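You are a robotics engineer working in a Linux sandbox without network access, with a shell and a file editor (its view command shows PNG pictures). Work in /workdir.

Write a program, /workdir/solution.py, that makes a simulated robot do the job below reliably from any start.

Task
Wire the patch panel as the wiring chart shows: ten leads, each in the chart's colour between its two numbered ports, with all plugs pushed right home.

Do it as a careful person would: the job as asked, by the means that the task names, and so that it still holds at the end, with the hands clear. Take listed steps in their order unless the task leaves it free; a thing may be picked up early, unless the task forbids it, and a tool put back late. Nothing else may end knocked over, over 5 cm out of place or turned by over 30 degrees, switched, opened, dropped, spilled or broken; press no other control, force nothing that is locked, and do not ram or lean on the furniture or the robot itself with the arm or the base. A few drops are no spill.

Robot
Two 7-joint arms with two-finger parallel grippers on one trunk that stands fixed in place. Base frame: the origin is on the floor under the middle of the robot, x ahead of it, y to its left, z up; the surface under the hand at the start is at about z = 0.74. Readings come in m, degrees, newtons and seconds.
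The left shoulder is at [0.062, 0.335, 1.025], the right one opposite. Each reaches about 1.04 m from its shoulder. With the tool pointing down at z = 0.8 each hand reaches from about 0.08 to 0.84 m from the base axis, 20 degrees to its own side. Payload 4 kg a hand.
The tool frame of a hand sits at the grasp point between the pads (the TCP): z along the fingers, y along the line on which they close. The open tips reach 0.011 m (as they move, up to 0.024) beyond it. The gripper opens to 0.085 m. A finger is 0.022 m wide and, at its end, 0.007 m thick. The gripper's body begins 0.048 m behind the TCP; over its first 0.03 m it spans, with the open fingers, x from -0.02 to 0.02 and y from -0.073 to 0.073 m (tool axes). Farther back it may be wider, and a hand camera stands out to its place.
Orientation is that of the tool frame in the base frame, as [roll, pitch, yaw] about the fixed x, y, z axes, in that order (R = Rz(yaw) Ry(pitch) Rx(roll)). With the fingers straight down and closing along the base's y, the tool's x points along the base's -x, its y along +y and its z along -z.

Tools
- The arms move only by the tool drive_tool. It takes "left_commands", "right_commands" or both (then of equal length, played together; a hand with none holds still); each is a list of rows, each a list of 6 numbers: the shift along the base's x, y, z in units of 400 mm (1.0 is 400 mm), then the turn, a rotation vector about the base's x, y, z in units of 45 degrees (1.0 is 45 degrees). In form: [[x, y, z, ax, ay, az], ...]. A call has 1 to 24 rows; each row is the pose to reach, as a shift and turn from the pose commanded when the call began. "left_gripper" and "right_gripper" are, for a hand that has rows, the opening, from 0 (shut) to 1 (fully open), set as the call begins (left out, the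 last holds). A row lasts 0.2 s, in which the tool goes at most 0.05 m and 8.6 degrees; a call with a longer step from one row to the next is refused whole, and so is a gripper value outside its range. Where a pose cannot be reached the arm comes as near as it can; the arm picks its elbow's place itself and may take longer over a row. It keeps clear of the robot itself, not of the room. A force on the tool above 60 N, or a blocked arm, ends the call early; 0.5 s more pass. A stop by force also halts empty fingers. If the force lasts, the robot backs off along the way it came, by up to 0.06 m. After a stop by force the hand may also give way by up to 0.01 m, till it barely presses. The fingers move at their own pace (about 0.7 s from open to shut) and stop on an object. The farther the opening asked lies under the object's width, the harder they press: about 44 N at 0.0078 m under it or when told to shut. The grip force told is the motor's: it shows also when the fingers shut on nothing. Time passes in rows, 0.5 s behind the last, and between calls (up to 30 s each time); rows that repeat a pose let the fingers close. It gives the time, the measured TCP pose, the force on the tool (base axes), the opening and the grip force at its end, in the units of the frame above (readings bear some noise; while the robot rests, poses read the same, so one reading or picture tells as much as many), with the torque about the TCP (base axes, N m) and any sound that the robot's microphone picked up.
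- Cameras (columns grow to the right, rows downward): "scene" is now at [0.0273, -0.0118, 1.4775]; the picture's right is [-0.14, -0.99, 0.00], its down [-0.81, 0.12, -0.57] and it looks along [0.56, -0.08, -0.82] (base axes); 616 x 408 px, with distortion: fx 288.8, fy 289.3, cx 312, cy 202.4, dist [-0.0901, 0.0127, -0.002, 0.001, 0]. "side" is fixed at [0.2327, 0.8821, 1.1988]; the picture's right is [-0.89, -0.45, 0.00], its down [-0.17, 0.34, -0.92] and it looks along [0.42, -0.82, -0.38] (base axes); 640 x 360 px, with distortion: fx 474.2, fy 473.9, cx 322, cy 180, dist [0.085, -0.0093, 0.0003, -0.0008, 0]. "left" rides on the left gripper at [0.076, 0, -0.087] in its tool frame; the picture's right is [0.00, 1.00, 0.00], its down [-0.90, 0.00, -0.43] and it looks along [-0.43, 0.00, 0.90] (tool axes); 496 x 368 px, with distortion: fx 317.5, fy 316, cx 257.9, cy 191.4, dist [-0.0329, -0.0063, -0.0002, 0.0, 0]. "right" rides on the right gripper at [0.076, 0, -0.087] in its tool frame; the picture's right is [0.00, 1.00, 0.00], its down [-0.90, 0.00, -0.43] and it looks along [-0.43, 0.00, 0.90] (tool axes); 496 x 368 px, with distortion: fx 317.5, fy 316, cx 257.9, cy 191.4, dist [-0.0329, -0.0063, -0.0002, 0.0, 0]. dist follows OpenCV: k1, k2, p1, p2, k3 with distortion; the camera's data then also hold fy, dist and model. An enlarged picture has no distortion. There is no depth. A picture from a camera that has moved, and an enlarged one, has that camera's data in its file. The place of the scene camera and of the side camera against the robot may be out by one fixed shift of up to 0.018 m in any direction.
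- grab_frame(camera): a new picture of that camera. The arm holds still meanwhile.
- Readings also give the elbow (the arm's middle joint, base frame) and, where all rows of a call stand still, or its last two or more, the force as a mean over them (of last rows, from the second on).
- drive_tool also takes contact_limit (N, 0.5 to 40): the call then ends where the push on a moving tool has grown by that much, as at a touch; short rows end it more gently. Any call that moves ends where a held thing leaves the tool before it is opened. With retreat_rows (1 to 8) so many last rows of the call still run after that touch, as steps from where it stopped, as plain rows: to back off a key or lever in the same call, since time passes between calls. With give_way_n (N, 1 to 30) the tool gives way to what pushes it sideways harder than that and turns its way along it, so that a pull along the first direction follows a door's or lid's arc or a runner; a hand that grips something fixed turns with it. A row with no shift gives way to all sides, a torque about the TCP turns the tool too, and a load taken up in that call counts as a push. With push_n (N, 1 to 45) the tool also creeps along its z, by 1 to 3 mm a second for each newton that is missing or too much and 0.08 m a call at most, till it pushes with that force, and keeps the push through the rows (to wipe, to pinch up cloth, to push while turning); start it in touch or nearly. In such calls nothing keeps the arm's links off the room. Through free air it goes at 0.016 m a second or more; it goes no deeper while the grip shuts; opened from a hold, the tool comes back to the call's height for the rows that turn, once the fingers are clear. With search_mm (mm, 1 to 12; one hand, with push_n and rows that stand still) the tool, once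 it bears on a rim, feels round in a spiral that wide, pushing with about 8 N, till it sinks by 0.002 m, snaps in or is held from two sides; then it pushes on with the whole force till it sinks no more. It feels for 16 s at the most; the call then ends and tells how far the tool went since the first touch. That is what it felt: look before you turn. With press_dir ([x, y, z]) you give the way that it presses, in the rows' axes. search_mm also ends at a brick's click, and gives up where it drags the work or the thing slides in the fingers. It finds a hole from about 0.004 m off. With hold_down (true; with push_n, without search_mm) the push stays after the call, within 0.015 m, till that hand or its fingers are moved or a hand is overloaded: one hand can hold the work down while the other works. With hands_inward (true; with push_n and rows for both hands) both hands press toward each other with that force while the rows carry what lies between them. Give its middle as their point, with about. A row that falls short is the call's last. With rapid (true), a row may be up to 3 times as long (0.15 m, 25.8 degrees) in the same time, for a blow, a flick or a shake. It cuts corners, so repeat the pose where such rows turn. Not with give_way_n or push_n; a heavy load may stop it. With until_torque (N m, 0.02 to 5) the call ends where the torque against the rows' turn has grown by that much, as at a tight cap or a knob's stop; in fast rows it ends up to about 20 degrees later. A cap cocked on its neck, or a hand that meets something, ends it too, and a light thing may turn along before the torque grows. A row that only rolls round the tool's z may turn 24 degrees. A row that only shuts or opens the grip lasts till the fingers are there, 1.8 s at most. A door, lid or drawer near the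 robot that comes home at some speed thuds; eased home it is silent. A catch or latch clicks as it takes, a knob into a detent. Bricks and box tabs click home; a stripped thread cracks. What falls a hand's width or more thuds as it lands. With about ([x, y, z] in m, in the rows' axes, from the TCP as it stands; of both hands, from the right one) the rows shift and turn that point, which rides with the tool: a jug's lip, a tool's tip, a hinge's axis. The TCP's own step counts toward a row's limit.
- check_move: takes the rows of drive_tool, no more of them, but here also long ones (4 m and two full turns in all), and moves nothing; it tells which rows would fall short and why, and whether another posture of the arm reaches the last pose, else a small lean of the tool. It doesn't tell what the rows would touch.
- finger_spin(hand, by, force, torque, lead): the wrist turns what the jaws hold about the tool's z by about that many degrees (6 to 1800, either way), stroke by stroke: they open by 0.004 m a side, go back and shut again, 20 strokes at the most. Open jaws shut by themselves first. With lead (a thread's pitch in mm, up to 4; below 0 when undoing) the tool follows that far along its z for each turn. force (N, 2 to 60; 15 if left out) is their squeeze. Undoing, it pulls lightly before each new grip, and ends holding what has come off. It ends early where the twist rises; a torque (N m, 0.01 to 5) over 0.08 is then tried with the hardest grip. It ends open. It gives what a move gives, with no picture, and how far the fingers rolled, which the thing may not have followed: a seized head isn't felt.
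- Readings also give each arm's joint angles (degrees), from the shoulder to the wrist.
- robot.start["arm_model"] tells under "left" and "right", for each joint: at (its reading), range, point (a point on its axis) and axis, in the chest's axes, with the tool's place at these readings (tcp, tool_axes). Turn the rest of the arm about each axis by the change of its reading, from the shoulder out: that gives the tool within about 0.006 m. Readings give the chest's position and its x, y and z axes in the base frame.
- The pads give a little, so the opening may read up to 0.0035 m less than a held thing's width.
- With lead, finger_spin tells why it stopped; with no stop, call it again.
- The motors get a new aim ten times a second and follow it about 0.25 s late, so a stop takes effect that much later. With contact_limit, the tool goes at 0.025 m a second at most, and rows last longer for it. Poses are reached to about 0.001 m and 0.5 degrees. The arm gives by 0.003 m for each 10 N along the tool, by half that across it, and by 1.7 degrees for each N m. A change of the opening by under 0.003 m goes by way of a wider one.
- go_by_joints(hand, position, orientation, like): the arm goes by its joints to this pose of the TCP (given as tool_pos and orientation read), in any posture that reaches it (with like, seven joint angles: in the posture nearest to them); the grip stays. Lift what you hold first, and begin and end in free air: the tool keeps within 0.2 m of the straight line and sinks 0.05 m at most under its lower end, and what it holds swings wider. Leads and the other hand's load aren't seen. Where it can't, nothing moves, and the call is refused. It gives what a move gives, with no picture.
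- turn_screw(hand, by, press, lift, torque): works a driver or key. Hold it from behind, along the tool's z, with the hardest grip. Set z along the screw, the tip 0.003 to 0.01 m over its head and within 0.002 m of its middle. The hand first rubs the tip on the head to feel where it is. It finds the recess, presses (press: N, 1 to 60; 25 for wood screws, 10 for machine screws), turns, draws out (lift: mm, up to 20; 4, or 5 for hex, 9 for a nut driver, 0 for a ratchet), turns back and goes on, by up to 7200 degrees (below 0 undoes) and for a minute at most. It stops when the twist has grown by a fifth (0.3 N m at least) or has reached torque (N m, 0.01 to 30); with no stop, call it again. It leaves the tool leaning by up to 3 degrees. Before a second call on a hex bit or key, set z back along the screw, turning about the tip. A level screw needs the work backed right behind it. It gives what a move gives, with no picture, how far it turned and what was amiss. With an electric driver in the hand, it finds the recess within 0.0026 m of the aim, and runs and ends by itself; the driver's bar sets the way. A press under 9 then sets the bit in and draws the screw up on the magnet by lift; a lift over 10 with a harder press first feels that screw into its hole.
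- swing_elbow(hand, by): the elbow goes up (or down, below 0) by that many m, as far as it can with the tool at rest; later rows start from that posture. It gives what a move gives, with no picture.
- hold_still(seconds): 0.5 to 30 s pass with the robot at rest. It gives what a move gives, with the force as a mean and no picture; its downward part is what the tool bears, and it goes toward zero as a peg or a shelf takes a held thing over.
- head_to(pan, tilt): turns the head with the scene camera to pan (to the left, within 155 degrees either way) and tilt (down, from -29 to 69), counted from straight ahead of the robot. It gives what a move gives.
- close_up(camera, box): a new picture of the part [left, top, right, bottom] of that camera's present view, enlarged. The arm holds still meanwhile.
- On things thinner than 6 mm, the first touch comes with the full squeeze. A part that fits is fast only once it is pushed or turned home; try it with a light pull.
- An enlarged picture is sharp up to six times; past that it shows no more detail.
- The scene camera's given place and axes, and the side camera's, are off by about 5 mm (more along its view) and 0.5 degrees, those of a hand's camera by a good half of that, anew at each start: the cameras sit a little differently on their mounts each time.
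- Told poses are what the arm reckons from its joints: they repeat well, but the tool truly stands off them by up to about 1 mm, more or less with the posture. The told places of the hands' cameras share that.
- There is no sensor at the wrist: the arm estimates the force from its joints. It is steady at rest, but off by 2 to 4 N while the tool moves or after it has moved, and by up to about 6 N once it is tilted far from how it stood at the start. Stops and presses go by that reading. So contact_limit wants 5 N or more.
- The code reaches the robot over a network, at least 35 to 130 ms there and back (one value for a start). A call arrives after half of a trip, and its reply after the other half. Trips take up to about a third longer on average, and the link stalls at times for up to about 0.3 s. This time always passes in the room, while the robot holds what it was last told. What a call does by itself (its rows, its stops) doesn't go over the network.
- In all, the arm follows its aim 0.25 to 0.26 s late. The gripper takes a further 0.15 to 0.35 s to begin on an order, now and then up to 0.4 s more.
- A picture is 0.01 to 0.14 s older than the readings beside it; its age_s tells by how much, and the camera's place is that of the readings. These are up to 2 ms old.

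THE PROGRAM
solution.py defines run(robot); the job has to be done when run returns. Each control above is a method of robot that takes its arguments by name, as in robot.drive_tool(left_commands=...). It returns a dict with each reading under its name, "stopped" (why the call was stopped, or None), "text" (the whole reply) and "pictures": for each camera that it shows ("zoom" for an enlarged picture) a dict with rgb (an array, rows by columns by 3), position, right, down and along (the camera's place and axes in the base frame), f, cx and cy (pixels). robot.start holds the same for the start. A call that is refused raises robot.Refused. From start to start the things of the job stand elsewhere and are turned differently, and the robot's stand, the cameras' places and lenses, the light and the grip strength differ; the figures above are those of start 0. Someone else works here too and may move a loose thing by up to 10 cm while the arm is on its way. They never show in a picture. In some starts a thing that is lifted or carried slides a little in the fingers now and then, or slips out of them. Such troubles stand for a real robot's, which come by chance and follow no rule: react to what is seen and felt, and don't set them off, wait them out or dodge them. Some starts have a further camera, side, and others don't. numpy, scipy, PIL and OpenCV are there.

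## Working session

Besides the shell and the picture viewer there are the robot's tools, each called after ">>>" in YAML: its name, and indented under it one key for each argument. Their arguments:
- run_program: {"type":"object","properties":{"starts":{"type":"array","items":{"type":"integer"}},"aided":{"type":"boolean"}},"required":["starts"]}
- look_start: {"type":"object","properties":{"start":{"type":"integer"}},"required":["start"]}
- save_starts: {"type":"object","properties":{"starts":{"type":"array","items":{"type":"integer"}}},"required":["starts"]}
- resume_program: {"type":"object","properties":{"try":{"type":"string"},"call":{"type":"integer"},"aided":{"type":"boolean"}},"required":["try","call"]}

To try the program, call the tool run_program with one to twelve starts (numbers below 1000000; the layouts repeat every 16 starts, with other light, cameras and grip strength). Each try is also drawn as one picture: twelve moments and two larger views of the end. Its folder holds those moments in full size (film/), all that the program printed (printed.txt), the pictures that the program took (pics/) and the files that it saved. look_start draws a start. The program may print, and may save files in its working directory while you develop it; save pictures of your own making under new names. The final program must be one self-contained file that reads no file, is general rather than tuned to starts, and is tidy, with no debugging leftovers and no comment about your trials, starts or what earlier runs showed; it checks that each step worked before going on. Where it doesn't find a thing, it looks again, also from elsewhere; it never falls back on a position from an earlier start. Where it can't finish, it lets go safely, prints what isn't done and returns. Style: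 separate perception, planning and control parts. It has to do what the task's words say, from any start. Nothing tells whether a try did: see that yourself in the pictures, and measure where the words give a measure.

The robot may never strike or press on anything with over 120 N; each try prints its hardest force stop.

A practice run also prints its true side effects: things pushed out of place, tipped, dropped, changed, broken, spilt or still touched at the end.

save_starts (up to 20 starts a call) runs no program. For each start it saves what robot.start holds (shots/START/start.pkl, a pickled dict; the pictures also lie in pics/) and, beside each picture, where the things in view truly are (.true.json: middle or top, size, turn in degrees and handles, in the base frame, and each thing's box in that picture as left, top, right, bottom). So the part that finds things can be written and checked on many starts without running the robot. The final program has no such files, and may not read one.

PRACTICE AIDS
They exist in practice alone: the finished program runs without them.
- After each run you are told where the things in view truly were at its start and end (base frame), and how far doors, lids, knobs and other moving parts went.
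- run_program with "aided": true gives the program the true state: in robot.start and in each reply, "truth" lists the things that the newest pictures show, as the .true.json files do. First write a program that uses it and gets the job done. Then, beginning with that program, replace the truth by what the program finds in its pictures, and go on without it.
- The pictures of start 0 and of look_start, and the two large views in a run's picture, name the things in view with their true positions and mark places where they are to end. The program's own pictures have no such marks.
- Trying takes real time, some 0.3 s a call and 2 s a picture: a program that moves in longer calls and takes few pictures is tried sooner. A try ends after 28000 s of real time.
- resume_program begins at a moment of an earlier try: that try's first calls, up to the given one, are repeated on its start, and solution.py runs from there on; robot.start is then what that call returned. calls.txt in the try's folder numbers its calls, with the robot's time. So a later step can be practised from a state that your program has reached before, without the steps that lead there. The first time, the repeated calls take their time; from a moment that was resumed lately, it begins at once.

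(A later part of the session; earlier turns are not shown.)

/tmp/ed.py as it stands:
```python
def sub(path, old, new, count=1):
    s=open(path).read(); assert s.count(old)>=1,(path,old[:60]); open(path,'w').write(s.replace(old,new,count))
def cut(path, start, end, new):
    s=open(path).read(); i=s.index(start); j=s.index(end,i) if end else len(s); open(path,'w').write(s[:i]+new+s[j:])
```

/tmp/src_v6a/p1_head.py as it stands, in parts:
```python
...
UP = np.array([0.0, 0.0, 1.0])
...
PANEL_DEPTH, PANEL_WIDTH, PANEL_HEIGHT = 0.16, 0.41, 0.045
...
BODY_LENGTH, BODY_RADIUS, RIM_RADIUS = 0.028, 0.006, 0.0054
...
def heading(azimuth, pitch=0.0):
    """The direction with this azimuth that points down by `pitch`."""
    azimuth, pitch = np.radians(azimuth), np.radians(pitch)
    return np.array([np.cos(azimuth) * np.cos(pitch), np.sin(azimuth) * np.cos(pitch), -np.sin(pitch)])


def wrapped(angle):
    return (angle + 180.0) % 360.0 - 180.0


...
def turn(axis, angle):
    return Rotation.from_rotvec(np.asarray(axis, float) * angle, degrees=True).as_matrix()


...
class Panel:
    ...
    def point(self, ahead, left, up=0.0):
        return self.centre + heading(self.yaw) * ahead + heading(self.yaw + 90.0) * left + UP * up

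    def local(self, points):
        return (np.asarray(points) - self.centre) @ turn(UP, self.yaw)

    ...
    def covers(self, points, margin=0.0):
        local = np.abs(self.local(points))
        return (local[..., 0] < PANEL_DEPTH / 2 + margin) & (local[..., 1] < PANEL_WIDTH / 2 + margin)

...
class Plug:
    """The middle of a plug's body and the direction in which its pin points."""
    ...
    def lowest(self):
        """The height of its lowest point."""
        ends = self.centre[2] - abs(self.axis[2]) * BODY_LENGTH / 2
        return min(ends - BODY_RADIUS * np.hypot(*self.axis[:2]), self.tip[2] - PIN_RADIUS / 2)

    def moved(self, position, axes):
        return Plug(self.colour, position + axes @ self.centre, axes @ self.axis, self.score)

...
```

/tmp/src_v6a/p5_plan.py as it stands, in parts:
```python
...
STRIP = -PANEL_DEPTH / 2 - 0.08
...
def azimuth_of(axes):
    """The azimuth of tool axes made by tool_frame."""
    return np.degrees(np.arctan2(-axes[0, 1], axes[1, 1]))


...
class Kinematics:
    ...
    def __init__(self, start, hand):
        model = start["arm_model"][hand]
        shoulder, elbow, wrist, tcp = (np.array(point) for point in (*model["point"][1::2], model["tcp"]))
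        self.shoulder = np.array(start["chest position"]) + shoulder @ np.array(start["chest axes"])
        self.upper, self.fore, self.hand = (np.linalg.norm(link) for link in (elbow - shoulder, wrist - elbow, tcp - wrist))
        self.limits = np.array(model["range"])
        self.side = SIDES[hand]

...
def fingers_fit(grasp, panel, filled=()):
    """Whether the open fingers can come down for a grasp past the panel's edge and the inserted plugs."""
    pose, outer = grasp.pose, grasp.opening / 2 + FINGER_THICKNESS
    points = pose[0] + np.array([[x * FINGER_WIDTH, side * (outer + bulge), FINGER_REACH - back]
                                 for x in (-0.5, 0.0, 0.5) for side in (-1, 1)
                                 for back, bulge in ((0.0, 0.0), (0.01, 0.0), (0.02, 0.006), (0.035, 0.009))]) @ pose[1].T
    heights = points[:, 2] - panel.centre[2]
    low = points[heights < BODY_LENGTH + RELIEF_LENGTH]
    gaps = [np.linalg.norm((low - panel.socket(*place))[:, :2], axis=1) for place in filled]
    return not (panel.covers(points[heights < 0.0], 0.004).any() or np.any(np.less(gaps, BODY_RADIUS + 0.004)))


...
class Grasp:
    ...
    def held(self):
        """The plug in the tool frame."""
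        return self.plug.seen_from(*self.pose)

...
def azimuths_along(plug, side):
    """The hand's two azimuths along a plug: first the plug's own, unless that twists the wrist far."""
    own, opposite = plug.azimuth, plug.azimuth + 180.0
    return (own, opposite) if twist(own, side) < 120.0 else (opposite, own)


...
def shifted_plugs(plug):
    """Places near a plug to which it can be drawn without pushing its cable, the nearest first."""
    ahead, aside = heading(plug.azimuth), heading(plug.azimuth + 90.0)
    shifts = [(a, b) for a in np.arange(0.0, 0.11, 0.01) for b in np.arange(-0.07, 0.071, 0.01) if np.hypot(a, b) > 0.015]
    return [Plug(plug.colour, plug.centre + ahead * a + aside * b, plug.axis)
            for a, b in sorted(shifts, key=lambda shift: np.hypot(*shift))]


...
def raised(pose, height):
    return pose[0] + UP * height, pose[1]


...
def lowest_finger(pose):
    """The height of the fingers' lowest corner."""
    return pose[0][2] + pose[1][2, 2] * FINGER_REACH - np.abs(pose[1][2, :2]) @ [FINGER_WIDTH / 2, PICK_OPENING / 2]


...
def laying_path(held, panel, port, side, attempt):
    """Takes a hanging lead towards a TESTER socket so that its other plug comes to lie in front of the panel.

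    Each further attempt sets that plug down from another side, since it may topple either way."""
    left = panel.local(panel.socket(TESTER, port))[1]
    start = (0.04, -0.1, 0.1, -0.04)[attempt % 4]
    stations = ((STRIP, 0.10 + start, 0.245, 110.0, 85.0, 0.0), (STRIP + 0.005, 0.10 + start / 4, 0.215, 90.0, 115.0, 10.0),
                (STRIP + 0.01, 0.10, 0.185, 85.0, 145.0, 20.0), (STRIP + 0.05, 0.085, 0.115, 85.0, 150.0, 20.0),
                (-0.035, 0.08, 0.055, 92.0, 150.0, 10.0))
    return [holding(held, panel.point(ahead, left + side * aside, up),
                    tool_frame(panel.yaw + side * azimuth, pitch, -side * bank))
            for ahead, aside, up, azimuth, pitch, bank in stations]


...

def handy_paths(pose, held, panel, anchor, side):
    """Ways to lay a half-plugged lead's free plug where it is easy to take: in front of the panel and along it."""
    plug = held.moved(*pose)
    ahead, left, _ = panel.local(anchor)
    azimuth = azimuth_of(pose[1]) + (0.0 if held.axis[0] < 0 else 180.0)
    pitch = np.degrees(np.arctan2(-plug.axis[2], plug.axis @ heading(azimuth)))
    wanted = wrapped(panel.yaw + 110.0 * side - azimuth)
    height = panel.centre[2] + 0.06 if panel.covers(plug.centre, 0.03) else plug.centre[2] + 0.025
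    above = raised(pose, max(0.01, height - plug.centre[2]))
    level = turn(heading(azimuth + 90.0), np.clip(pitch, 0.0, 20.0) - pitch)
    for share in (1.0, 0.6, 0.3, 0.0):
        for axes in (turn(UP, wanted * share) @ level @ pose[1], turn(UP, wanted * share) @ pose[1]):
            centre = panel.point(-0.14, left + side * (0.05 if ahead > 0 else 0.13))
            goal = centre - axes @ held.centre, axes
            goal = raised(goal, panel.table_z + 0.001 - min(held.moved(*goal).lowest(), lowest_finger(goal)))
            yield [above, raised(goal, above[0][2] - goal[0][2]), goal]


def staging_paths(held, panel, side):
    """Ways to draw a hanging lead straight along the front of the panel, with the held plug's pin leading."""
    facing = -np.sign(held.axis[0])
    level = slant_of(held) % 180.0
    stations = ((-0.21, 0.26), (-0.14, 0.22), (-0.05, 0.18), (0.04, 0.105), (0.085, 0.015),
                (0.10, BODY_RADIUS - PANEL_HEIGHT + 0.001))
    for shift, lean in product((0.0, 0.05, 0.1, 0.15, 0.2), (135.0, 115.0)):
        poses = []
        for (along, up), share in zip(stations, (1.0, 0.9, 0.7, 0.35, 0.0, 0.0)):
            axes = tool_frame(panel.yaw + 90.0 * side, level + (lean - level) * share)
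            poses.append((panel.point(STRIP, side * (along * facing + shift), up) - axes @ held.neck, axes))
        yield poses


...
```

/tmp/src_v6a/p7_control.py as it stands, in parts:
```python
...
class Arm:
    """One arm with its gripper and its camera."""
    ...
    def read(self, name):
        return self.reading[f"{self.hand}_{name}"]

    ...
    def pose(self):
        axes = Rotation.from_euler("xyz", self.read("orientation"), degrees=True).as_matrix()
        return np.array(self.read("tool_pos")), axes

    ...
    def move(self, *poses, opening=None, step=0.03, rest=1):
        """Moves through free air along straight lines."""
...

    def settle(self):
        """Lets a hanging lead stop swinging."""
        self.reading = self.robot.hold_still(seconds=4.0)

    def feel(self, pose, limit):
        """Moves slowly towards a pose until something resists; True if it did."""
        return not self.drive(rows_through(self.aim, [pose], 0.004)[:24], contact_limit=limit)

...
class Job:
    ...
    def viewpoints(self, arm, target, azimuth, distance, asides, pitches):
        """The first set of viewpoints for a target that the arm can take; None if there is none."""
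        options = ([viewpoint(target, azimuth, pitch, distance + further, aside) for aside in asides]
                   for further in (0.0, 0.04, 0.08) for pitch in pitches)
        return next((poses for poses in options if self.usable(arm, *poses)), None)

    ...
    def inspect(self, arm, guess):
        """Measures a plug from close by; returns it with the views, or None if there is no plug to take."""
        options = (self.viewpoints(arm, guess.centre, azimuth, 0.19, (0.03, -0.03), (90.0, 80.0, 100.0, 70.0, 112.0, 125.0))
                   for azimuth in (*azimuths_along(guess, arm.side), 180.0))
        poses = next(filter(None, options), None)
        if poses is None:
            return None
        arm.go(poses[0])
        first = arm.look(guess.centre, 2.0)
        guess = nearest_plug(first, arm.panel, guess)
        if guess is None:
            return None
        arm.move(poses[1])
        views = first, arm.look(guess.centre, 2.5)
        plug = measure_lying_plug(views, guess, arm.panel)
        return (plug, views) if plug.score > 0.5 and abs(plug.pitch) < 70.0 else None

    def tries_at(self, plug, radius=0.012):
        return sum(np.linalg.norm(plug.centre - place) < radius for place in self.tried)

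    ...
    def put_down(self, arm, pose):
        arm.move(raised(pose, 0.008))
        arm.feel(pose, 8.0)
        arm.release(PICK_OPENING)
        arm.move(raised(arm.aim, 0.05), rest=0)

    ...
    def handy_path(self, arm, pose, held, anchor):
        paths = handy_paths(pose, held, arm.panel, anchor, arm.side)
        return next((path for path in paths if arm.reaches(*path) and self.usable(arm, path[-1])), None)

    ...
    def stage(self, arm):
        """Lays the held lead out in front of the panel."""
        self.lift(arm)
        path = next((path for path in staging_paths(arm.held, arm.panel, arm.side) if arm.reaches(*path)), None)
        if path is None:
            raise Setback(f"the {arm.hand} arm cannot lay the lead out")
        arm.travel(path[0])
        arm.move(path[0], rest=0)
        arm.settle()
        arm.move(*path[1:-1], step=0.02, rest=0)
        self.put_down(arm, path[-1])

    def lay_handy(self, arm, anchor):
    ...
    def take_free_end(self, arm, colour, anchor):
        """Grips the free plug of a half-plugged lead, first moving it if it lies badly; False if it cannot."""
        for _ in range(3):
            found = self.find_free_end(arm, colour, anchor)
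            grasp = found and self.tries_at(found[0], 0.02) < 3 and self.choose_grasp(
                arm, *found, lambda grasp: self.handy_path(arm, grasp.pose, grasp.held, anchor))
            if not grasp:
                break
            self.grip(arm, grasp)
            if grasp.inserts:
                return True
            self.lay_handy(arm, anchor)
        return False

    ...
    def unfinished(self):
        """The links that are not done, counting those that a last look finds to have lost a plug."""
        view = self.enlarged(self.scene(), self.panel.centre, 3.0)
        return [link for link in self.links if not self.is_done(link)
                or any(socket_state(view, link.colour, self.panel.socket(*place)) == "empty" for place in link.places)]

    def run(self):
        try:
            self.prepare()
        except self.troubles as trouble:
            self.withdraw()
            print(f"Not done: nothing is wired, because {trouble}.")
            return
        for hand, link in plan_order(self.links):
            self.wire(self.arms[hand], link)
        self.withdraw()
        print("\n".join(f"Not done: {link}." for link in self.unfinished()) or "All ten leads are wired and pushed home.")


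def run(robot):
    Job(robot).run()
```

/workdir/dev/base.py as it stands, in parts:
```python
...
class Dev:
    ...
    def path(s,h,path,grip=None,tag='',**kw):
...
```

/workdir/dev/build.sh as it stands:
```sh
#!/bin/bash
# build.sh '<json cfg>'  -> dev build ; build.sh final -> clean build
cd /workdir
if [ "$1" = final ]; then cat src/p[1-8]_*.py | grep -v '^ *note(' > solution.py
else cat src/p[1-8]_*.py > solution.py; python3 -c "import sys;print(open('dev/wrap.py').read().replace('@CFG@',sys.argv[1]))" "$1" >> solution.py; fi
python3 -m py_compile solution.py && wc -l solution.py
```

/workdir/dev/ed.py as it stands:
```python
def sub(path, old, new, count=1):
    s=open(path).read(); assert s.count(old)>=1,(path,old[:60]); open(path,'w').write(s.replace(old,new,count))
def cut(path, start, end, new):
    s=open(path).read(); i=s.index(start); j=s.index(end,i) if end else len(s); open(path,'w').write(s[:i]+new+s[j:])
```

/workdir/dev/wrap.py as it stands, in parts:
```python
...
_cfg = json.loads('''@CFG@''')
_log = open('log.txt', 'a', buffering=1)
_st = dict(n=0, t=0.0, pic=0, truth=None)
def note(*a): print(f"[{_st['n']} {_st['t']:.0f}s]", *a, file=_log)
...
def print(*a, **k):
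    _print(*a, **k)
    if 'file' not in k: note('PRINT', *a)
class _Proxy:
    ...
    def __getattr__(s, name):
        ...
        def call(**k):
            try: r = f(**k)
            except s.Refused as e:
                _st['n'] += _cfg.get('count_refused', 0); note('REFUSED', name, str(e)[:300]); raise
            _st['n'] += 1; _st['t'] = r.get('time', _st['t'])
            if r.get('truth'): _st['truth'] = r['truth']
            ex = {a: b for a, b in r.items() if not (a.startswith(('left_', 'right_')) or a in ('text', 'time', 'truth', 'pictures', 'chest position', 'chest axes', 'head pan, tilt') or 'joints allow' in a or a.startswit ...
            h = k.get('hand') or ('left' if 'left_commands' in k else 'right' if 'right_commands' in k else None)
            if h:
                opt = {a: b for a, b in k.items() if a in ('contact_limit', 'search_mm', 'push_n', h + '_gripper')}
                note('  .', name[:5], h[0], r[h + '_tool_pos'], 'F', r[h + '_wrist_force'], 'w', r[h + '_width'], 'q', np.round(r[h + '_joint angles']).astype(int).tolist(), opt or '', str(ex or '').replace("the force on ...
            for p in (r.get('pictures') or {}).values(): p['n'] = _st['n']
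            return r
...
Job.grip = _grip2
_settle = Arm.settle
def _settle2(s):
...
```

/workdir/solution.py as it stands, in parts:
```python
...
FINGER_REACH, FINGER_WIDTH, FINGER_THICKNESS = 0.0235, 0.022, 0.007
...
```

```bash
cd /workdir; cat > /tmp/e.py <<'E'
exec(open('/workdir/dev/ed.py').read())
P='src/p5_plan.py'; C='src/p7_control.py'
cut(P,'def handy_paths(','def staging_paths','''def handy_places(colour, panel, anchor, side):
    """Ways for a half-plugged lead's free plug to lie in front of the panel, so that it is easy to take."""
    ahead, left, _ = panel.local(anchor)
    slack = 0.0 if ahead > 0 else 0.08
    return [Plug(colour, panel.point(ahead, left + side * (outward + slack), BODY_RADIUS - PANEL_HEIGHT),
                 heading(panel.yaw + side * azimuth))
            for ahead, outward, azimuth in ((-0.14, 0.05, 110.0), (-0.16, -0.03, 170.0), (-0.12, 0.115, 110.0))]


def handy_paths(pose, held, panel, place):
    """Ways to lay a held plug at such a place; the later ones turn it less."""
    plug = held.moved(*pose)
    azimuth = azimuth_of(pose[1]) + (0.0 if held.axis[0] < 0 else 180.0)
    pitch = np.degrees(np.arctan2(-plug.axis[2], plug.axis @ heading(azimuth)))
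    wanted = wrapped(place.azimuth - azimuth)
    height = panel.centre[2] + 0.06 if panel.covers(plug.centre, 0.03) else plug.centre[2] + 0.025
    above = raised(pose, max(0.01, height - plug.centre[2]))
    level = turn(heading(azimuth + 90.0), np.clip(pitch, 0.0, 20.0) - pitch)
    for share in (1.0, 0.6, 0.3, 0.0):
        for axes in (turn(UP, wanted * share) @ level @ pose[1], turn(UP, wanted * share) @ pose[1]):
            goal = place.centre - axes @ held.centre, axes
            goal = raised(goal, panel.table_z + 0.001 - min(held.moved(*goal).lowest(), lowest_finger(goal)))
            yield [above, raised(goal, above[0][2] - goal[0][2]), goal]


''')
sub(C,'''        paths = handy_paths(pose, held, arm.panel, anchor, arm.side)
''','''        """A way to lay a free plug down, at the place where it has given the least trouble."""
        places = sorted(handy_places(held.colour, arm.panel, anchor, arm.side), key=lambda at: self.tries_at(at, 0.03))
        paths = (path for place in places for path in handy_paths(pose, held, arm.panel, place))
''')
sub(C,'''False if it cannot."""
        for _ in range(3):''','''False if it cannot."""
        for _ in range(4):''')
cut(C,'    def settle(self):','    def feel(','')
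sub(C,'''        arm.move(path[0], rest=0)
        arm.settle()
        arm.move(*path[1:-1], step=0.02, rest=0)
        self.put_down(arm, path[-1])
''','''        arm.move(path[0], rest=10)
        arm.move(*path[1:-1], step=0.02, rest=0)
        self.put_down(arm, path[-1])
        arm.move(path[2], rest=0)
''')
sub(C,'''        """Measures a plug from close by; returns it with the views, or None if there is no plug to take."""
        options = (self.viewpoints(arm, guess.centre, azimuth, 0.19, (0.03, -0.03), (90.0, 80.0, 100.0, 70.0, 112.0, 125.0))
                   for azimuth in (*azimuths_along(guess, arm.side), 180.0))
''','''        """Measures a plug from close by; returns it with the views, or None if there is no plug to take.

        Over the panel the hand stays above the arches of finished leads."""
        distance = 0.27 if arm.panel.covers(guess.centre, 0.012) else 0.19
        options = (self.viewpoints(arm, guess.centre, azimuth, distance, (0.03, -0.03), (90, 80, 100, 70, 112, 125))
                   for azimuth in (*azimuths_along(guess, arm.side), 180.0))
''')
W='dev/wrap.py'
cut(W,'_settle = Arm.settle','def run(robot):','')
E
python3 /tmp/e.py; dev/build.sh final; python3 dev/tidy.py; awk 'length>120{print FILENAME": "FNR": "length}' src/*.py
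```

```text
1662 solution.py
longest 124 [711, 769, 851, 896, 1658] False False
src/p5_plan.py: 40: 124
src/p5_plan.py: 98: 122
src/p5_plan.py: 180: 122
src/p5_plan.py: 225: 124
src/p7_control.py: 673: 122
```

```bash
cd /workdir; cat > /tmp/e.py <<'E'
exec(open('/workdir/dev/ed.py').read())
P='src/p5_plan.py'; C='src/p7_control.py'
sub(P,'''        self.upper, self.fore, self.hand = (np.linalg.norm(link) for link in (elbow - shoulder, wrist - elbow, tcp - wrist))
''','''        self.upper, self.fore, self.hand = np.linalg.norm([elbow - shoulder, wrist - elbow, tcp - wrist], axis=1)
''')
sub(P,'''    points = pose[0] + np.array([[x * FINGER_WIDTH, side * (outer + bulge), FINGER_REACH - back]
                                 for x in (-0.5, 0.0, 0.5) for side in (-1, 1)
                                 for back, bulge in ((0.0, 0.0), (0.01, 0.0), (0.02, 0.006), (0.035, 0.009))]) @ pose[1].T
''','''    outline = ((0.0, 0.0), (0.01, 0.0), (0.02, 0.006), (0.035, 0.009))
    points = pose[0] + np.array([[x * FINGER_WIDTH, side * (outer + bulge), FINGER_REACH - back]
                                 for x in (-0.5, 0.0, 0.5) for side in (-1, 1) for back, bulge in outline]) @ pose[1].T
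''')
sub(P,'''    shifts = [(a, b) for a in np.arange(0.0, 0.11, 0.01) for b in np.arange(-0.07, 0.071, 0.01) if np.hypot(a, b) > 0.015]
    return [Plug(plug.colour, plug.centre + ahead * a + aside * b, plug.axis)
            for a, b in sorted(shifts, key=lambda shift: np.hypot(*shift))]
''','''    shifts = sorted(product(np.arange(0.0, 0.11, 0.01), np.arange(-0.07, 0.071, 0.01)), key=np.linalg.norm)
    return [Plug(plug.colour, plug.centre + ahead * a + aside * b, plug.axis)
            for a, b in shifts if np.hypot(a, b) > 0.015]
''')
sub(P,'''    stations = ((STRIP, 0.10 + start, 0.245, 110.0, 85.0, 0.0), (STRIP + 0.005, 0.10 + start / 4, 0.215, 90.0, 115.0, 10.0),
                (STRIP + 0.01, 0.10, 0.185, 85.0, 145.0, 20.0), (STRIP + 0.05, 0.085, 0.115, 85.0, 150.0, 20.0),
''','''    stations = ((STRIP, 0.10 + start, 0.245, 110.0, 85.0, 0.0),
                (STRIP + 0.005, 0.10 + start / 4, 0.215, 90.0, 115.0, 10.0),
                (STRIP + 0.01, 0.10, 0.185, 85.0, 145.0, 20.0),
                (STRIP + 0.05, 0.085, 0.115, 85.0, 150.0, 20.0),
''')
sub(C,'''        print("\\n".join(f"Not done: {link}." for link in self.unfinished()) or "All ten leads are wired and pushed home.")
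''','''        report = "\\n".join(f"Not done: {link}." for link in self.unfinished())
        print(report or "All ten leads are wired and pushed home.")
''')
sub('dev/wrap.py',"_log = open(","_cfg.update(_cfg.get('per', {}).get(os.getcwd().split('start')[-1], {}))\n_log = open(")
E
python3 /tmp/e.py; dev/build.sh final; python3 dev/tidy.py; head -3 runs/023_start209/printed.txt
dev/build.sh '{"scene":1,"faults":0.35,"per":{"209":{"swap":1,"links":6,"faults":0},"211":{"swap":1,"links":6,"faults":0},"219":{"swap":1,"links":6,"faults":0}}}'; sed -i "s/^_st = dict(n=0/print(os.getcwd(), {k: v for k, v in _cfg.items() if k != 'per'}, file=_log)\n&/" solution.py
```

```text
1665 solution.py
longest 120 [] False False
yellow lead, TESTER 12 to FIXTURE 12: the free plug cannot be taken where it lies, so the lead is laid anew
yellow lead, TESTER 12 to FIXTURE 12: the free plug cannot be taken where it lies, so the lead is laid anew
yellow lead, TESTER 12 to FIXTURE 12: the free plug cannot be taken where it lies, so the lead is laid anew
1810 solution.py
```

```bash
cd /workdir; for s in 209 211 219 208; do ls runs/023_start$s/pics | head -3 | tr '\n' ' '; head -c 300 runs/023_start$s/calls.txt; echo; head -2 runs/023_start$s/log.txt | cut -c1-150; done; ls shots | tr '\n' ' '
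```

```text
000_left.json 000_left.png 000_right.json 1 9.2 s go_by_joints
2 10.3 s drive_tool
3 11.3 s drive_tool
4 20.6 s go_by_joints
5 21.6 s drive_tool
6 22.8 s head_to
7 22.9 s grab_frame
8 25.5 s close_up
9 29.9 s go_by_joints
10 30.9 s drive_tool
11 31.1 s grab_frame
12 40.5 s go_by_joints
13 41.9 s drive_tool
14 42.0 s grab_frame
15 44.3 s dri
[1 9s]   . go_by l [0.4002, 0.5001, 1.0802] F [-1.3, -0.6, 0.1] w 0.0851 q [-101, 47, -120, 108, 50, 75, -24]  
[2 10s]   . drive l [0.4002, 0.5, 1.0802] F [-1.7, -0.9, 0.1] w 0.0851 q [-101, 47, -120, 108, 50, 75, -24]  
000_left.json 000_left.png 000_right.json 1 1.3 s drive_tool
2 10.6 s go_by_joints
3 11.6 s drive_tool
4 12.6 s drive_tool
5 21.6 s go_by_joints
6 22.6 s drive_tool
7 23.9 s head_to
8 24.1 s grab_frame
9 26.4 s close_up
10 31.4 s go_by_joints
11 32.4 s drive_tool
12 32.6 s grab_frame
13 41.5 s go_by_joints
14 42.9 s drive_tool
15 43.0 s gra
[1 1s]   . drive l [0.4423, 0.1259, 1.0802] F [-1.7, -2.7, -1.3] w 0.0851 q [7, 19, -30, 79, 10, 84, 143]  
[2 11s]   . go_by l [0.3996, 0.5003, 1.0804] F [-0.8, -2.1, -2.1] w 0.0851 q [-102, 47, -120, 109, 49, 74, -23]  
000_left.json 000_left.png 000_right.json 1 1.0 s drive_tool
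2 9.8 s go_by_joints
3 10.7 s drive_tool
4 11.7 s drive_tool
5 20.3 s go_by_joints
6 21.3 s drive_tool
7 22.5 s head_to
8 22.6 s grab_frame
9 24.8 s close_up
10 30.2 s go_by_joints
11 31.2 s drive_tool
12 31.3 s grab_frame
13 40.4 s go_by_joints
14 41.8 s drive_tool
15 41.9 s grab
[1 1s]   . drive l [0.3747, 0.0342, 1.0804] F [-0.7, 0.6, -2.5] w 0.0852 q [39, 17, -6, 80, 2, 83, 135]  
[2 10s]   . go_by l [0.4002, 0.4996, 1.08] F [-0.1, -0.7, -1.2] w 0.0852 q [-102, 47, -120, 109, 49, 74, -23]  
000_left.json 000_left.png 000_right.json 1 1.1 s drive_tool
2 9.9 s go_by_joints
3 11.0 s drive_tool
4 12.2 s drive_tool
5 21.7 s go_by_joints
6 22.8 s drive_tool
7 24.0 s head_to
8 24.2 s grab_frame
9 26.6 s close_up
10 32.6 s go_by_joints
11 33.6 s drive_tool
12 33.8 s grab_frame
13 42.4 s go_by_joints
14 43.8 s drive_tool
15 44.0 s grab
[1 1s]   . drive l [0.3732, 0.0491, 1.0799] F [-1.1, 1.2, -1.1] w 0.0853 q [38, 15, -6, 82, 2, 82, 137]  
[2 10s]   . go_by l [0.3998, 0.5004, 1.0796] F [-1.1, 0.4, -1.1] w 0.0853 q [-102, 47, -120, 109, 49, 74, -23]  
0 1 10 11 12 13 14 15 2 3 4 5 6 7 8 9 
```

```bash
cd /workdir; cat > /tmp/e.py <<'E'
exec(open('/workdir/dev/ed.py').read())
sub('dev/wrap.py',"_cfg.update(_cfg.get('per', {}).get(os.getcwd().split('start')[-1], {}))\n","")
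sub('dev/wrap.py',"def run(robot):\n","""def run(robot):
    for key, extra in _cfg.pop('per', []):
        if np.linalg.norm(np.array(robot.start['pictures']['left']['position']) - key) < 0.001: _cfg.update(extra)
    note('cfg', _cfg)
""")
import json
per=[[json.load(open(f'runs/023_start{s}/pics/000_left.json'))['position'],{"swap":1,"links":6,"faults":0}] for s in (209,211,219)]
open('/tmp/cfg.json','w').write(json.dumps({"scene":1,"faults":0.35,"per":per}))
E
python3 /tmp/e.py; cat /tmp/cfg.json; dev/build.sh "$(cat /tmp/cfg.json)"
```

```text
{"scene": 1, "faults": 0.35, "per": [[[0.3677, 0.1158, 1.1762], {"swap": 1, "links": 6, "faults": 0}], [[0.3666, 0.1258, 1.1548], {"swap": 1, "links": 6, "faults": 0}], [[0.298, 0.0344, 1.1151], {"swap": 1, "links": 6, "faults": 0}]]}1812 solution.py
```

>>> run_program:
  starts: [209,211,219,300,301,309,311,314]
  aided: true

```text
start 209: the program ran to its end; ended at 977 s after 543 calls; force stops 0; side effects: none; picture: runs/024_start209/film.png
truly, at the start (base frame, m): red patch lead middle [0.553, -0.12, 0.743]; red plug middle [0.699, -0.122, 0.746], turned -94.0 degrees; red plug middle [0.408, -0.101, 0.746], turned -94.0 degrees; blue patch lead middle [0.622, 0.474, 0.743]; blue plug middle [0.767, 0.456, 0.746], turned -94.0 degrees; blue plug middle [0.476, 0.475, 0.746], turned -94.0 degrees; yellow patch lead middle [0.595, -0.334, 0.743]; yellow plug middle [0.74, -0.32, 0.746], turned -88.0 degrees; yellow plug middle [0.449, -0.332, 0.746], turned -88.0 degrees; black patch lead middle [0.557, 0.364, 0.743]; black plug middle [0.704, 0.36, 0.746], turned -88.0 degrees; black plug middle [0.412, 0.351, 0.746], turned -88.0 degrees; green patch lead middle [0.588, -0.223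, 0.743]; green plug middle [0.734, -0.216, 0.746], turned -90.0 degrees; green plug middle [0.442, -0.215, 0.746], turned -90.0 degrees; red patch lead middle [0.659, 0.575, 0.743]
truly, at the end (base frame, m): red patch lead middle [0.553, -0.12, 0.743]; red plug middle [0.699, -0.122, 0.746], turned -94.0 degrees; red plug middle [0.408, -0.102, 0.746], turned -94.0 degrees; blue patch lead middle [0.578, 0.063, 0.865]; blue plug middle [0.533, 0.05, 0.797], turned 126.0 degrees; blue plug middle [0.623, 0.018, 0.797], turned 6.0 degrees; yellow patch lead middle [0.595, -0.334, 0.743]; yellow plug middle [0.74, -0.32, 0.746], turned -88.0 degrees; yellow plug middle [0.449, -0.332, 0.746], turned -88.0 degrees; black patch lead middle [0.581, 0.098, 0.862]; black plug middle [0.533, 0.082, 0.797], turned 127.0 degrees; black plug middle [0.623, 0.05, 0.797], turned 6.0 degrees; green patch lead middle [0.575, 0.108, 0.87]; green plug middle [0.533, 0.146, 0.797], turned 71.0 degrees; green plug middle [0.623, 0.114, 0.797], turned 158.0 degrees; red patch lead middle [0.588, 0.137, 0.847]
end 976.4 calls 543 filled 12

start 211: the program ran to its end; ended at 1188 s after 659 calls; force stops 0; side effects: none; picture: runs/024_start211/film.png
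truly, at the start (base frame, m): red patch lead middle [0.518, -0.152, 0.743]; red plug middle [0.662, -0.176, 0.746], turned -102.0 degrees; red plug middle [0.381, -0.104, 0.746], turned -109.0 degrees; blue patch lead middle [0.563, 0.426, 0.743]; blue plug middle [0.708, 0.409, 0.746], turned -93.0 degrees; blue plug middle [0.417, 0.426, 0.746], turned -93.0 degrees; yellow patch lead middle [0.554, -0.352, 0.743]; yellow plug middle [0.7, -0.355, 0.746], turned -94.0 degrees; yellow plug middle [0.409, -0.333, 0.746], turned -94.0 degrees; black patch lead middle [0.584, 0.348, 0.743]; black plug middle [0.729, 0.335, 0.746], turned -92.0 degrees; black plug middle [0.438, 0.34, 0.746], turned -87.0 degrees; green patch lead middle [0.605, -0.278, 0.743]; green plug middle [0.751, -0.264, 0.746], turned -88.0 degrees; green plug middle [0.459, -0.276, 0.746], turned -88.0 degrees; red patch lead middle [0.581, 0.549, 0.743]
truly, at the end (base frame, m): red patch lead middle [0.521, -0.154, 0.743]; red plug middle [0.665, -0.176, 0.746], turned -101.0 degrees; red plug middle [0.385, -0.105, 0.746], turned -107.0 degrees; blue patch lead middle [0.562, 0.423, 0.743]; blue plug middle [0.708, 0.41, 0.746], turned -93.0 degrees; blue plug middle [0.416, 0.425, 0.746], turned -97.0 degrees; yellow patch lead middle [0.554, -0.352, 0.743]; yellow plug middle [0.7, -0.355, 0.746], turned -94.0 degrees; yellow plug middle [0.409, -0.333, 0.746], turned -94.0 degrees; black patch lead middle [0.53, 0.047, 0.863]; black plug middle [0.483, 0.032, 0.797], turned 131.0 degrees; black plug middle [0.573, 0.0, 0.797], turned 2.0 degrees; green patch lead middle [0.524, 0.061, 0.872]; green plug middle [0.483, 0.096, 0.797], turned 75.0 degrees; green plug middle [0.573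, 0.064, 0.797], turned 144.0 degrees; red patch lead middle [0.535, 0.083, 0.858]
green lead, TESTER 11 to FIXTURE 11: the fingers did not get down to the plug
green lead, TESTER 11 to FIXTURE 11: the fingers did not get down to the plug
green lead, TESTER 11 to FIXTURE 11: the fingers did not get down to the plug
green lead, TESTER 11 to FIXTURE 11: the free plug cannot be taken where it lies, so the lead is laid anew
green lead, TESTER 11 to FIXTURE 11: the fingers did not get down to the plug
green lead, TESTER 11 to FIXTURE 11: the fingers did not get down to the plug
green lead, TESTER 11 to FIXTURE 11: the fingers did not get down to the plug
green lead, TESTER 11 to FIXTURE 11: the free plug cannot be taken where it lies, so the lead is laid anew
end 1187.8 calls 658 filled 12

start 219: the program ran to its end; ended at 921 s after 515 calls; force stops 0; side effects: none; picture: runs/024_start219/film.png
truly, at the start (base frame, m): red patch lead middle [0.443, -0.216, 0.743]; red plug middle [0.589, -0.227, 0.746], turned -98.0 degrees; red plug middle [0.3, -0.188, 0.746], turned -98.0 degrees; blue patch lead middle [0.494, 0.379, 0.743]; blue plug middle [0.64, 0.369, 0.746], turned -91.0 degrees; blue plug middle [0.348, 0.373, 0.746], turned -91.0 degrees; yellow patch lead middle [0.509, -0.446, 0.743]; yellow plug middle [0.651, -0.41, 0.746], turned -79.0 degrees; yellow plug middle [0.364, -0.466, 0.746], turned -79.0 degrees; black patch lead middle [0.554, 0.316, 0.743]; black plug middle [0.699, 0.333, 0.746], turned -80.0 degrees; black plug middle [0.411, 0.282, 0.746], turned -80.0 degrees; green patch lead middle [0.551, -0.323, 0.743]; green plug middle [0.697, -0.332, 0.746], turned -96.0 degrees; green plug middle [0.407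, -0.297, 0.746], turned -97.0 degrees; red patch lead middle [0.477, 0.505, 0.743]
truly, at the end (base frame, m): red patch lead middle [0.443, -0.215, 0.743]; red plug middle [0.589, -0.228, 0.746], turned -98.0 degrees; red plug middle [0.3, -0.188, 0.746], turned -95.0 degrees; blue patch lead middle [0.479, -0.038, 0.866]; blue plug middle [0.433, -0.05, 0.797], turned 128.0 degrees; blue plug middle [0.523, -0.082, 0.797], turned -1.0 degrees; yellow patch lead middle [0.48, -0.104, 0.843]; yellow plug middle [0.433, -0.146, 0.797], turned 129.0 degrees; yellow plug middle [0.523, -0.146, 0.797], turned -19.0 degrees; black patch lead middle [0.478, -0.006, 0.865]; black plug middle [0.433, -0.018, 0.797], turned 120.0 degrees; black plug middle [0.523, -0.05, 0.797], turned 12.0 degrees; green patch lead middle [0.477, 0.012, 0.872]; green plug middle [0.433, 0.046, 0.797], turned 64.0 degrees; green plug middle [0.523, 0.014, 0.797], turned 164.0 degrees; red patch lead middle [0.488, 0.037, 0.846]
end 921.2 calls 515 filled 12

start 300: the program ran to its end; ended at 1137 s after 712 calls; force stops 0; side effects: none; picture: runs/024_start300/film.png
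truly, at the start (base frame, m): red patch lead middle [0.513, -0.075, 0.743]; red plug middle [0.659, -0.065, 0.746], turned -89.0 degrees; red plug middle [0.367, -0.068, 0.746], turned -89.0 degrees; blue patch lead middle [0.497, 0.526, 0.743]; blue plug middle [0.644, 0.525, 0.746], turned -87.0 degrees; blue plug middle [0.352, 0.51, 0.746], turned -87.0 degrees; yellow patch lead middle [0.563, -0.256, 0.743]; yellow plug middle [0.709, -0.259, 0.746], turned -94.0 degrees; yellow plug middle [0.418, -0.236, 0.746], turned -95.0 degrees; black patch lead middle [0.509, 0.404, 0.743]; black plug middle [0.654, 0.423, 0.746], turned -79.0 degrees; black plug middle [0.367, 0.368, 0.746], turned -79.0 degrees; green patch lead middle [0.538, -0.165, 0.743]; green plug middle [0.684, -0.167, 0.746], turned -94.0 degrees; green plug middle [0.393, -0.146, 0.746], turned -94.0 degrees; red patch lead middle [0.609, 0.639, 0.743]
truly, at the end (base frame, m): red patch lead middle [0.532, 0.179, 0.861]; red plug middle [0.483, 0.164, 0.797], turned -178.0 degrees; red plug middle [0.573, 0.132, 0.797], turned -17.0 degrees; blue patch lead middle [0.534, 0.117, 0.861]; blue plug middle [0.483, 0.1, 0.797], turned 124.0 degrees; blue plug middle [0.573, 0.068, 0.797], turned 19.0 degrees; yellow patch lead middle [0.53, 0.046, 0.845]; yellow plug middle [0.483, 0.004, 0.797], turned 118.0 degrees; yellow plug middle [0.573, 0.004, 0.797], turned -19.0 degrees; black patch lead middle [0.537, 0.189, 0.846]; black plug middle [0.483, 0.228, 0.797], turned 65.0 degrees; black plug middle [0.573, 0.228, 0.797], turned -166.0 degrees; green patch lead middle [0.533, 0.075, 0.852]; green plug middle [0.483, 0.036, 0.797], turned 123.0 degrees; green plug middle [0.573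, 0.036, 0.797], turned -19.0 degrees; red patch lead middle [0.542, 0.303, 0.851]
blue lead, TESTER 10 to FIXTURE 9: the free plug cannot be taken where it lies, so the lead is laid anew
blue lead, TESTER 10 to FIXTURE 9: the free plug cannot be taken where it lies, so the lead is laid anew
All ten leads are wired and pushed home.
end 1137.1 calls 712 filled 20

start 301: the program ran to its end; ended at 1533 s after 901 calls; force stops 0; side effects: none; picture: runs/024_start301/film.png
truly, at the start (base frame, m): red patch lead middle [0.562, -0.126, 0.743]; red plug middle [0.708, -0.11, 0.746], turned -87.0 degrees; red plug middle [0.416, -0.124, 0.746], turned -87.0 degrees; blue patch lead middle [0.525, 0.478, 0.743]; blue plug middle [0.671, 0.469, 0.746], turned -90.0 degrees; blue plug middle [0.379, 0.47, 0.746], turned -90.0 degrees; yellow patch lead middle [0.508, -0.321, 0.743]; yellow plug middle [0.649, -0.284, 0.746], turned -78.0 degrees; yellow plug middle [0.364, -0.344, 0.746], turned -78.0 degrees; black patch lead middle [0.487, 0.38, 0.743]; black plug middle [0.633, 0.386, 0.746], turned -84.0 degrees; black plug middle [0.343, 0.357, 0.746], turned -84.0 degrees; green patch lead middle [0.5, -0.212, 0.743]; green plug middle [0.646, -0.199, 0.746], turned -88.0 degrees; green plug middle [0.354, -0.209, 0.746], turned -88.0 degrees; red patch lead middle [0.607, 0.545, 0.743]
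truly, at the end (base frame, m): red patch lead middle [0.503, 0.12, 0.843]; red plug middle [0.483, 0.114, 0.797], turned 141.0 degrees; red plug middle [0.573, 0.082, 0.797], turned 57.0 degrees; blue patch lead middle [0.537, 0.069, 0.827]; blue plug middle [0.483, 0.05, 0.797], turned 123.0 degrees; blue plug middle [0.573, 0.018, 0.797], turned 0.0 degrees; yellow patch lead middle [0.525, -0.011, 0.847]; yellow plug middle [0.573, -0.046, 0.797], turned 33.0 degrees; yellow plug middle [0.483, -0.046, 0.797], turned 102.0 degrees; black patch lead middle [0.534, 0.138, 0.843]; black plug middle [0.483, 0.178, 0.797], turned 49.0 degrees; black plug middle [0.573, 0.178, 0.797], turned -161.0 degrees; green patch lead middle [0.532, 0.026, 0.849]; green plug middle [0.483, -0.014, 0.797], turned 118.0 degrees; green plug middle [0.573, -0.014, 0.797], turned -14.0 degrees; red patch lead middle [0.541, 0.254, 0.853]
green lead, TESTER 7 to FIXTURE 6: the arm was stopped (injected drop)
red lead, TESTER 8 to FIXTURE 7: the arm was stopped (injected drop)
black lead, TESTER 9 to FIXTURE 8: the arm was stopped (injected drop)
blue lead, TESTER 10 to FIXTURE 9: the arm was stopped (injected drop)
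yellow lead, TESTER 12 to FIXTURE 12: the arm was stopped (injected drop)
black lead, TESTER 5 to FIXTURE 5: the free plug cannot be taken where it lies, so the lead is laid anew
black lead, TESTER 5 to FIXTURE 5: the free plug cannot be taken where it lies, so the lead is laid anew
black lead, TESTER 5 to FIXTURE 5: the free plug cannot be taken where it lies, so the lead is laid anew
yellow lead, TESTER 3 to FIXTURE 4: the arm was stopped (injected drop)
All ten leads are wired and pushed home.
end 1532.5 calls 901 filled 20

start 309: the program ran to its end; ended at 1227 s after 737 calls; force stops 0; side effects: none; picture: runs/024_start309/film.png
truly, at the start (base frame, m): red patch lead middle [0.558, -0.136, 0.743]; red plug middle [0.704, -0.127, 0.746], turned -90.0 degrees; red plug middle [0.412, -0.128, 0.746], turned -90.0 degrees; blue patch lead middle [0.515, 0.48, 0.743]; blue plug middle [0.661, 0.47, 0.746], turned -91.0 degrees; blue plug middle [0.369, 0.474, 0.746], turned -91.0 degrees; yellow patch lead middle [0.571, -0.321, 0.743]; yellow plug middle [0.717, -0.323, 0.746], turned -94.0 degrees; yellow plug middle [0.426, -0.303, 0.746], turned -94.0 degrees; black patch lead middle [0.523, 0.383, 0.743]; black plug middle [0.669, 0.391, 0.746], turned -84.0 degrees; black plug middle [0.379, 0.358, 0.746], turned -83.0 degrees; green patch lead middle [0.595, -0.251, 0.743]; green plug middle [0.738, -0.281, 0.746], turned -104.0 degrees; green plug middle [0.454, -0.21, 0.746], turned -99.0 degrees; red patch lead middle [0.593, 0.569, 0.743]
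truly, at the end (base frame, m): red patch lead middle [0.534, 0.131, 0.858]; red plug middle [0.483, 0.114, 0.797], turned -179.0 degrees; red plug middle [0.573, 0.082, 0.797], turned -22.0 degrees; blue patch lead middle [0.535, 0.221, 0.853]; blue plug middle [0.483, 0.242, 0.797], turned 63.0 degrees; blue plug middle [0.573, 0.274, 0.797], turned -161.0 degrees; yellow patch lead middle [0.532, 0.201, 0.868]; yellow plug middle [0.483, 0.21, 0.797], turned 72.0 degrees; yellow plug middle [0.573, 0.242, 0.797], turned 147.0 degrees; black patch lead middle [0.521, 0.144, 0.844]; black plug middle [0.573, 0.178, 0.797], turned 109.0 degrees; black plug middle [0.483, 0.178, 0.797], turned 71.0 degrees; green patch lead middle [0.533, 0.024, 0.852]; green plug middle [0.483, -0.014, 0.797], turned 122.0 degrees; green plug middle [0.573, -0.014, 0.797], turned -19.0 degrees; red patch lead middle [0.542, 0.253, 0.85]
black lead, TESTER 9 to FIXTURE 8: the arm was stopped (injected drop)
blue lead, TESTER 10 to FIXTURE 9: the arm was stopped (injected drop)
black lead, TESTER 5 to FIXTURE 5: the arm was stopped (injected drop)
All ten leads are wired and pushed home.
end 1226.7 calls 737 filled 20

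start 311: the program ran to its end; ended at 1236 s after 756 calls; force stops 0; side effects: none; picture: runs/024_start311/film.png
truly, at the start (base frame, m): red patch lead middle [0.598, -0.215, 0.743]; red plug middle [0.744, -0.21, 0.746], turned -91.0 degrees; red plug middle [0.452, -0.203, 0.746], turned -91.0 degrees; blue patch lead middle [0.636, 0.389, 0.743]; blue plug middle [0.782, 0.374, 0.746], turned -92.0 degrees; blue plug middle [0.49, 0.388, 0.746], turned -92.0 degrees; yellow patch lead middle [0.541, -0.424, 0.743]; yellow plug middle [0.687, -0.431, 0.746], turned -96.0 degrees; yellow plug middle [0.397, -0.402, 0.746], turned -96.0 degrees; black patch lead middle [0.556, 0.278, 0.743]; black plug middle [0.702, 0.291, 0.746], turned -82.0 degrees; black plug middle [0.413, 0.249, 0.746], turned -82.0 degrees; green patch lead middle [0.621, -0.323, 0.743]; green plug middle [0.767, -0.317, 0.746], turned -91.0 degrees; green plug middle [0.475, -0.313, 0.746], turned -91.0 degrees; red patch lead middle [0.62, 0.491, 0.743]
truly, at the end (base frame, m): red patch lead middle [0.581, 0.03, 0.861]; red plug middle [0.533, 0.014, 0.797], turned -172.0 degrees; red plug middle [0.623, -0.018, 0.797], turned -18.0 degrees; blue patch lead middle [0.584, -0.036, 0.864]; blue plug middle [0.533, -0.05, 0.797], turned 118.0 degrees; blue plug middle [0.623, -0.082, 0.797], turned 12.0 degrees; yellow patch lead middle [0.584, 0.094, 0.861]; yellow plug middle [0.533, 0.11, 0.797], turned 65.0 degrees; yellow plug middle [0.623, 0.142, 0.797], turned 150.0 degrees; black patch lead middle [0.587, 0.039, 0.846]; black plug middle [0.533, 0.078, 0.797], turned 52.0 degrees; black plug middle [0.623, 0.078, 0.797], turned -158.0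 degrees; green patch lead middle [0.583, -0.077, 0.853]; green plug middle [0.533, -0.114, 0.797], turned 119.0 degrees; green plug middle [0.623, -0.114, 0.797], turned -17.0 degrees; red patch lead middle [0.576, 0.158, 0.847]
yellow lead, TESTER 3 to FIXTURE 4: the free plug cannot be taken where it lies, so the lead is laid anew
yellow lead, TESTER 3 to FIXTURE 4: the free plug cannot be taken where it lies, so the lead is laid anew
yellow lead, TESTER 3 to FIXTURE 4: the free plug cannot be taken where it lies, so the lead is laid anew
red lead, TESTER 1 to FIXTURE 2: the arm was stopped (injected drop)
All ten leads are wired and pushed home.
end 1235.5 calls 756 filled 20

start 314: the program ran to its end; ended at 1184 s after 750 calls; force stops 0; side effects: none; picture: runs/024_start314/film.png
truly, at the start (base frame, m): red patch lead middle [0.605, -0.109, 0.743]; red plug middle [0.751, -0.098, 0.746], turned -89.0 degrees; red plug middle [0.459, -0.102, 0.746], turned -89.0 degrees; blue patch lead middle [0.594, 0.473, 0.743]; blue plug middle [0.74, 0.46, 0.746], turned -92.0 degrees; blue plug middle [0.448, 0.47, 0.746], turned -92.0 degrees; yellow patch lead middle [0.606, -0.331, 0.743]; yellow plug middle [0.752, -0.341, 0.746], turned -97.0 degrees; yellow plug middle [0.462, -0.306, 0.746], turned -97.0 degrees; black patch lead middle [0.64, 0.379, 0.743]; black plug middle [0.786, 0.377, 0.746], turned -87.0 degrees; black plug middle [0.495, 0.364, 0.746], turned -87.0 degrees; green patch lead middle [0.638, -0.142, 0.743]; green plug middle [0.784, -0.134, 0.746], turned -90.0 degrees; green plug middle [0.492, -0.134, 0.746], turned -90.0 degrees; red patch lead middle [0.684, 0.596, 0.743]
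truly, at the end (base frame, m): red patch lead middle [0.63, 0.125, 0.865]; red plug middle [0.583, 0.114, 0.797], turned -123.0 degrees; red plug middle [0.673, 0.082, 0.797], turned -18.0 degrees; blue patch lead middle [0.635, 0.074, 0.845]; blue plug middle [0.583, 0.05, 0.797], turned 130.0 degrees; blue plug middle [0.673, 0.018, 0.797], turned -1.0 degrees; yellow patch lead middle [0.633, 0.2, 0.868]; yellow plug middle [0.583, 0.21, 0.797], turned 65.0 degrees; yellow plug middle [0.673, 0.242, 0.797], turned 149.0 degrees; black patch lead middle [0.634, 0.138, 0.836]; black plug middle [0.583, 0.178, 0.797], turned 63.0 degrees; black plug middle [0.673, 0.178, 0.797], turned -159.0 degrees; green patch lead middle [0.633, 0.024, 0.851]; green plug middle [0.583, -0.014, 0.797], turned 121.0 degrees; green plug middle [0.673, -0.014, 0.797], turned -16.0 degrees; red patch lead middle [0.635, 0.252, 0.85]
green lead, TESTER 7 to FIXTURE 6: the arm was stopped (injected drop)
yellow lead, TESTER 12 to FIXTURE 12: the free plug cannot be taken where it lies, so the lead is laid anew
red lead, TESTER 1 to FIXTURE 2: the free plug cannot be taken where it lies, so the lead is laid anew
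red lead, TESTER 1 to FIXTURE 2: the free plug cannot be taken where it lies, so the lead is laid anew
All ten leads are wired and pushed home.
end 1183.5 calls 750 filled 20
```

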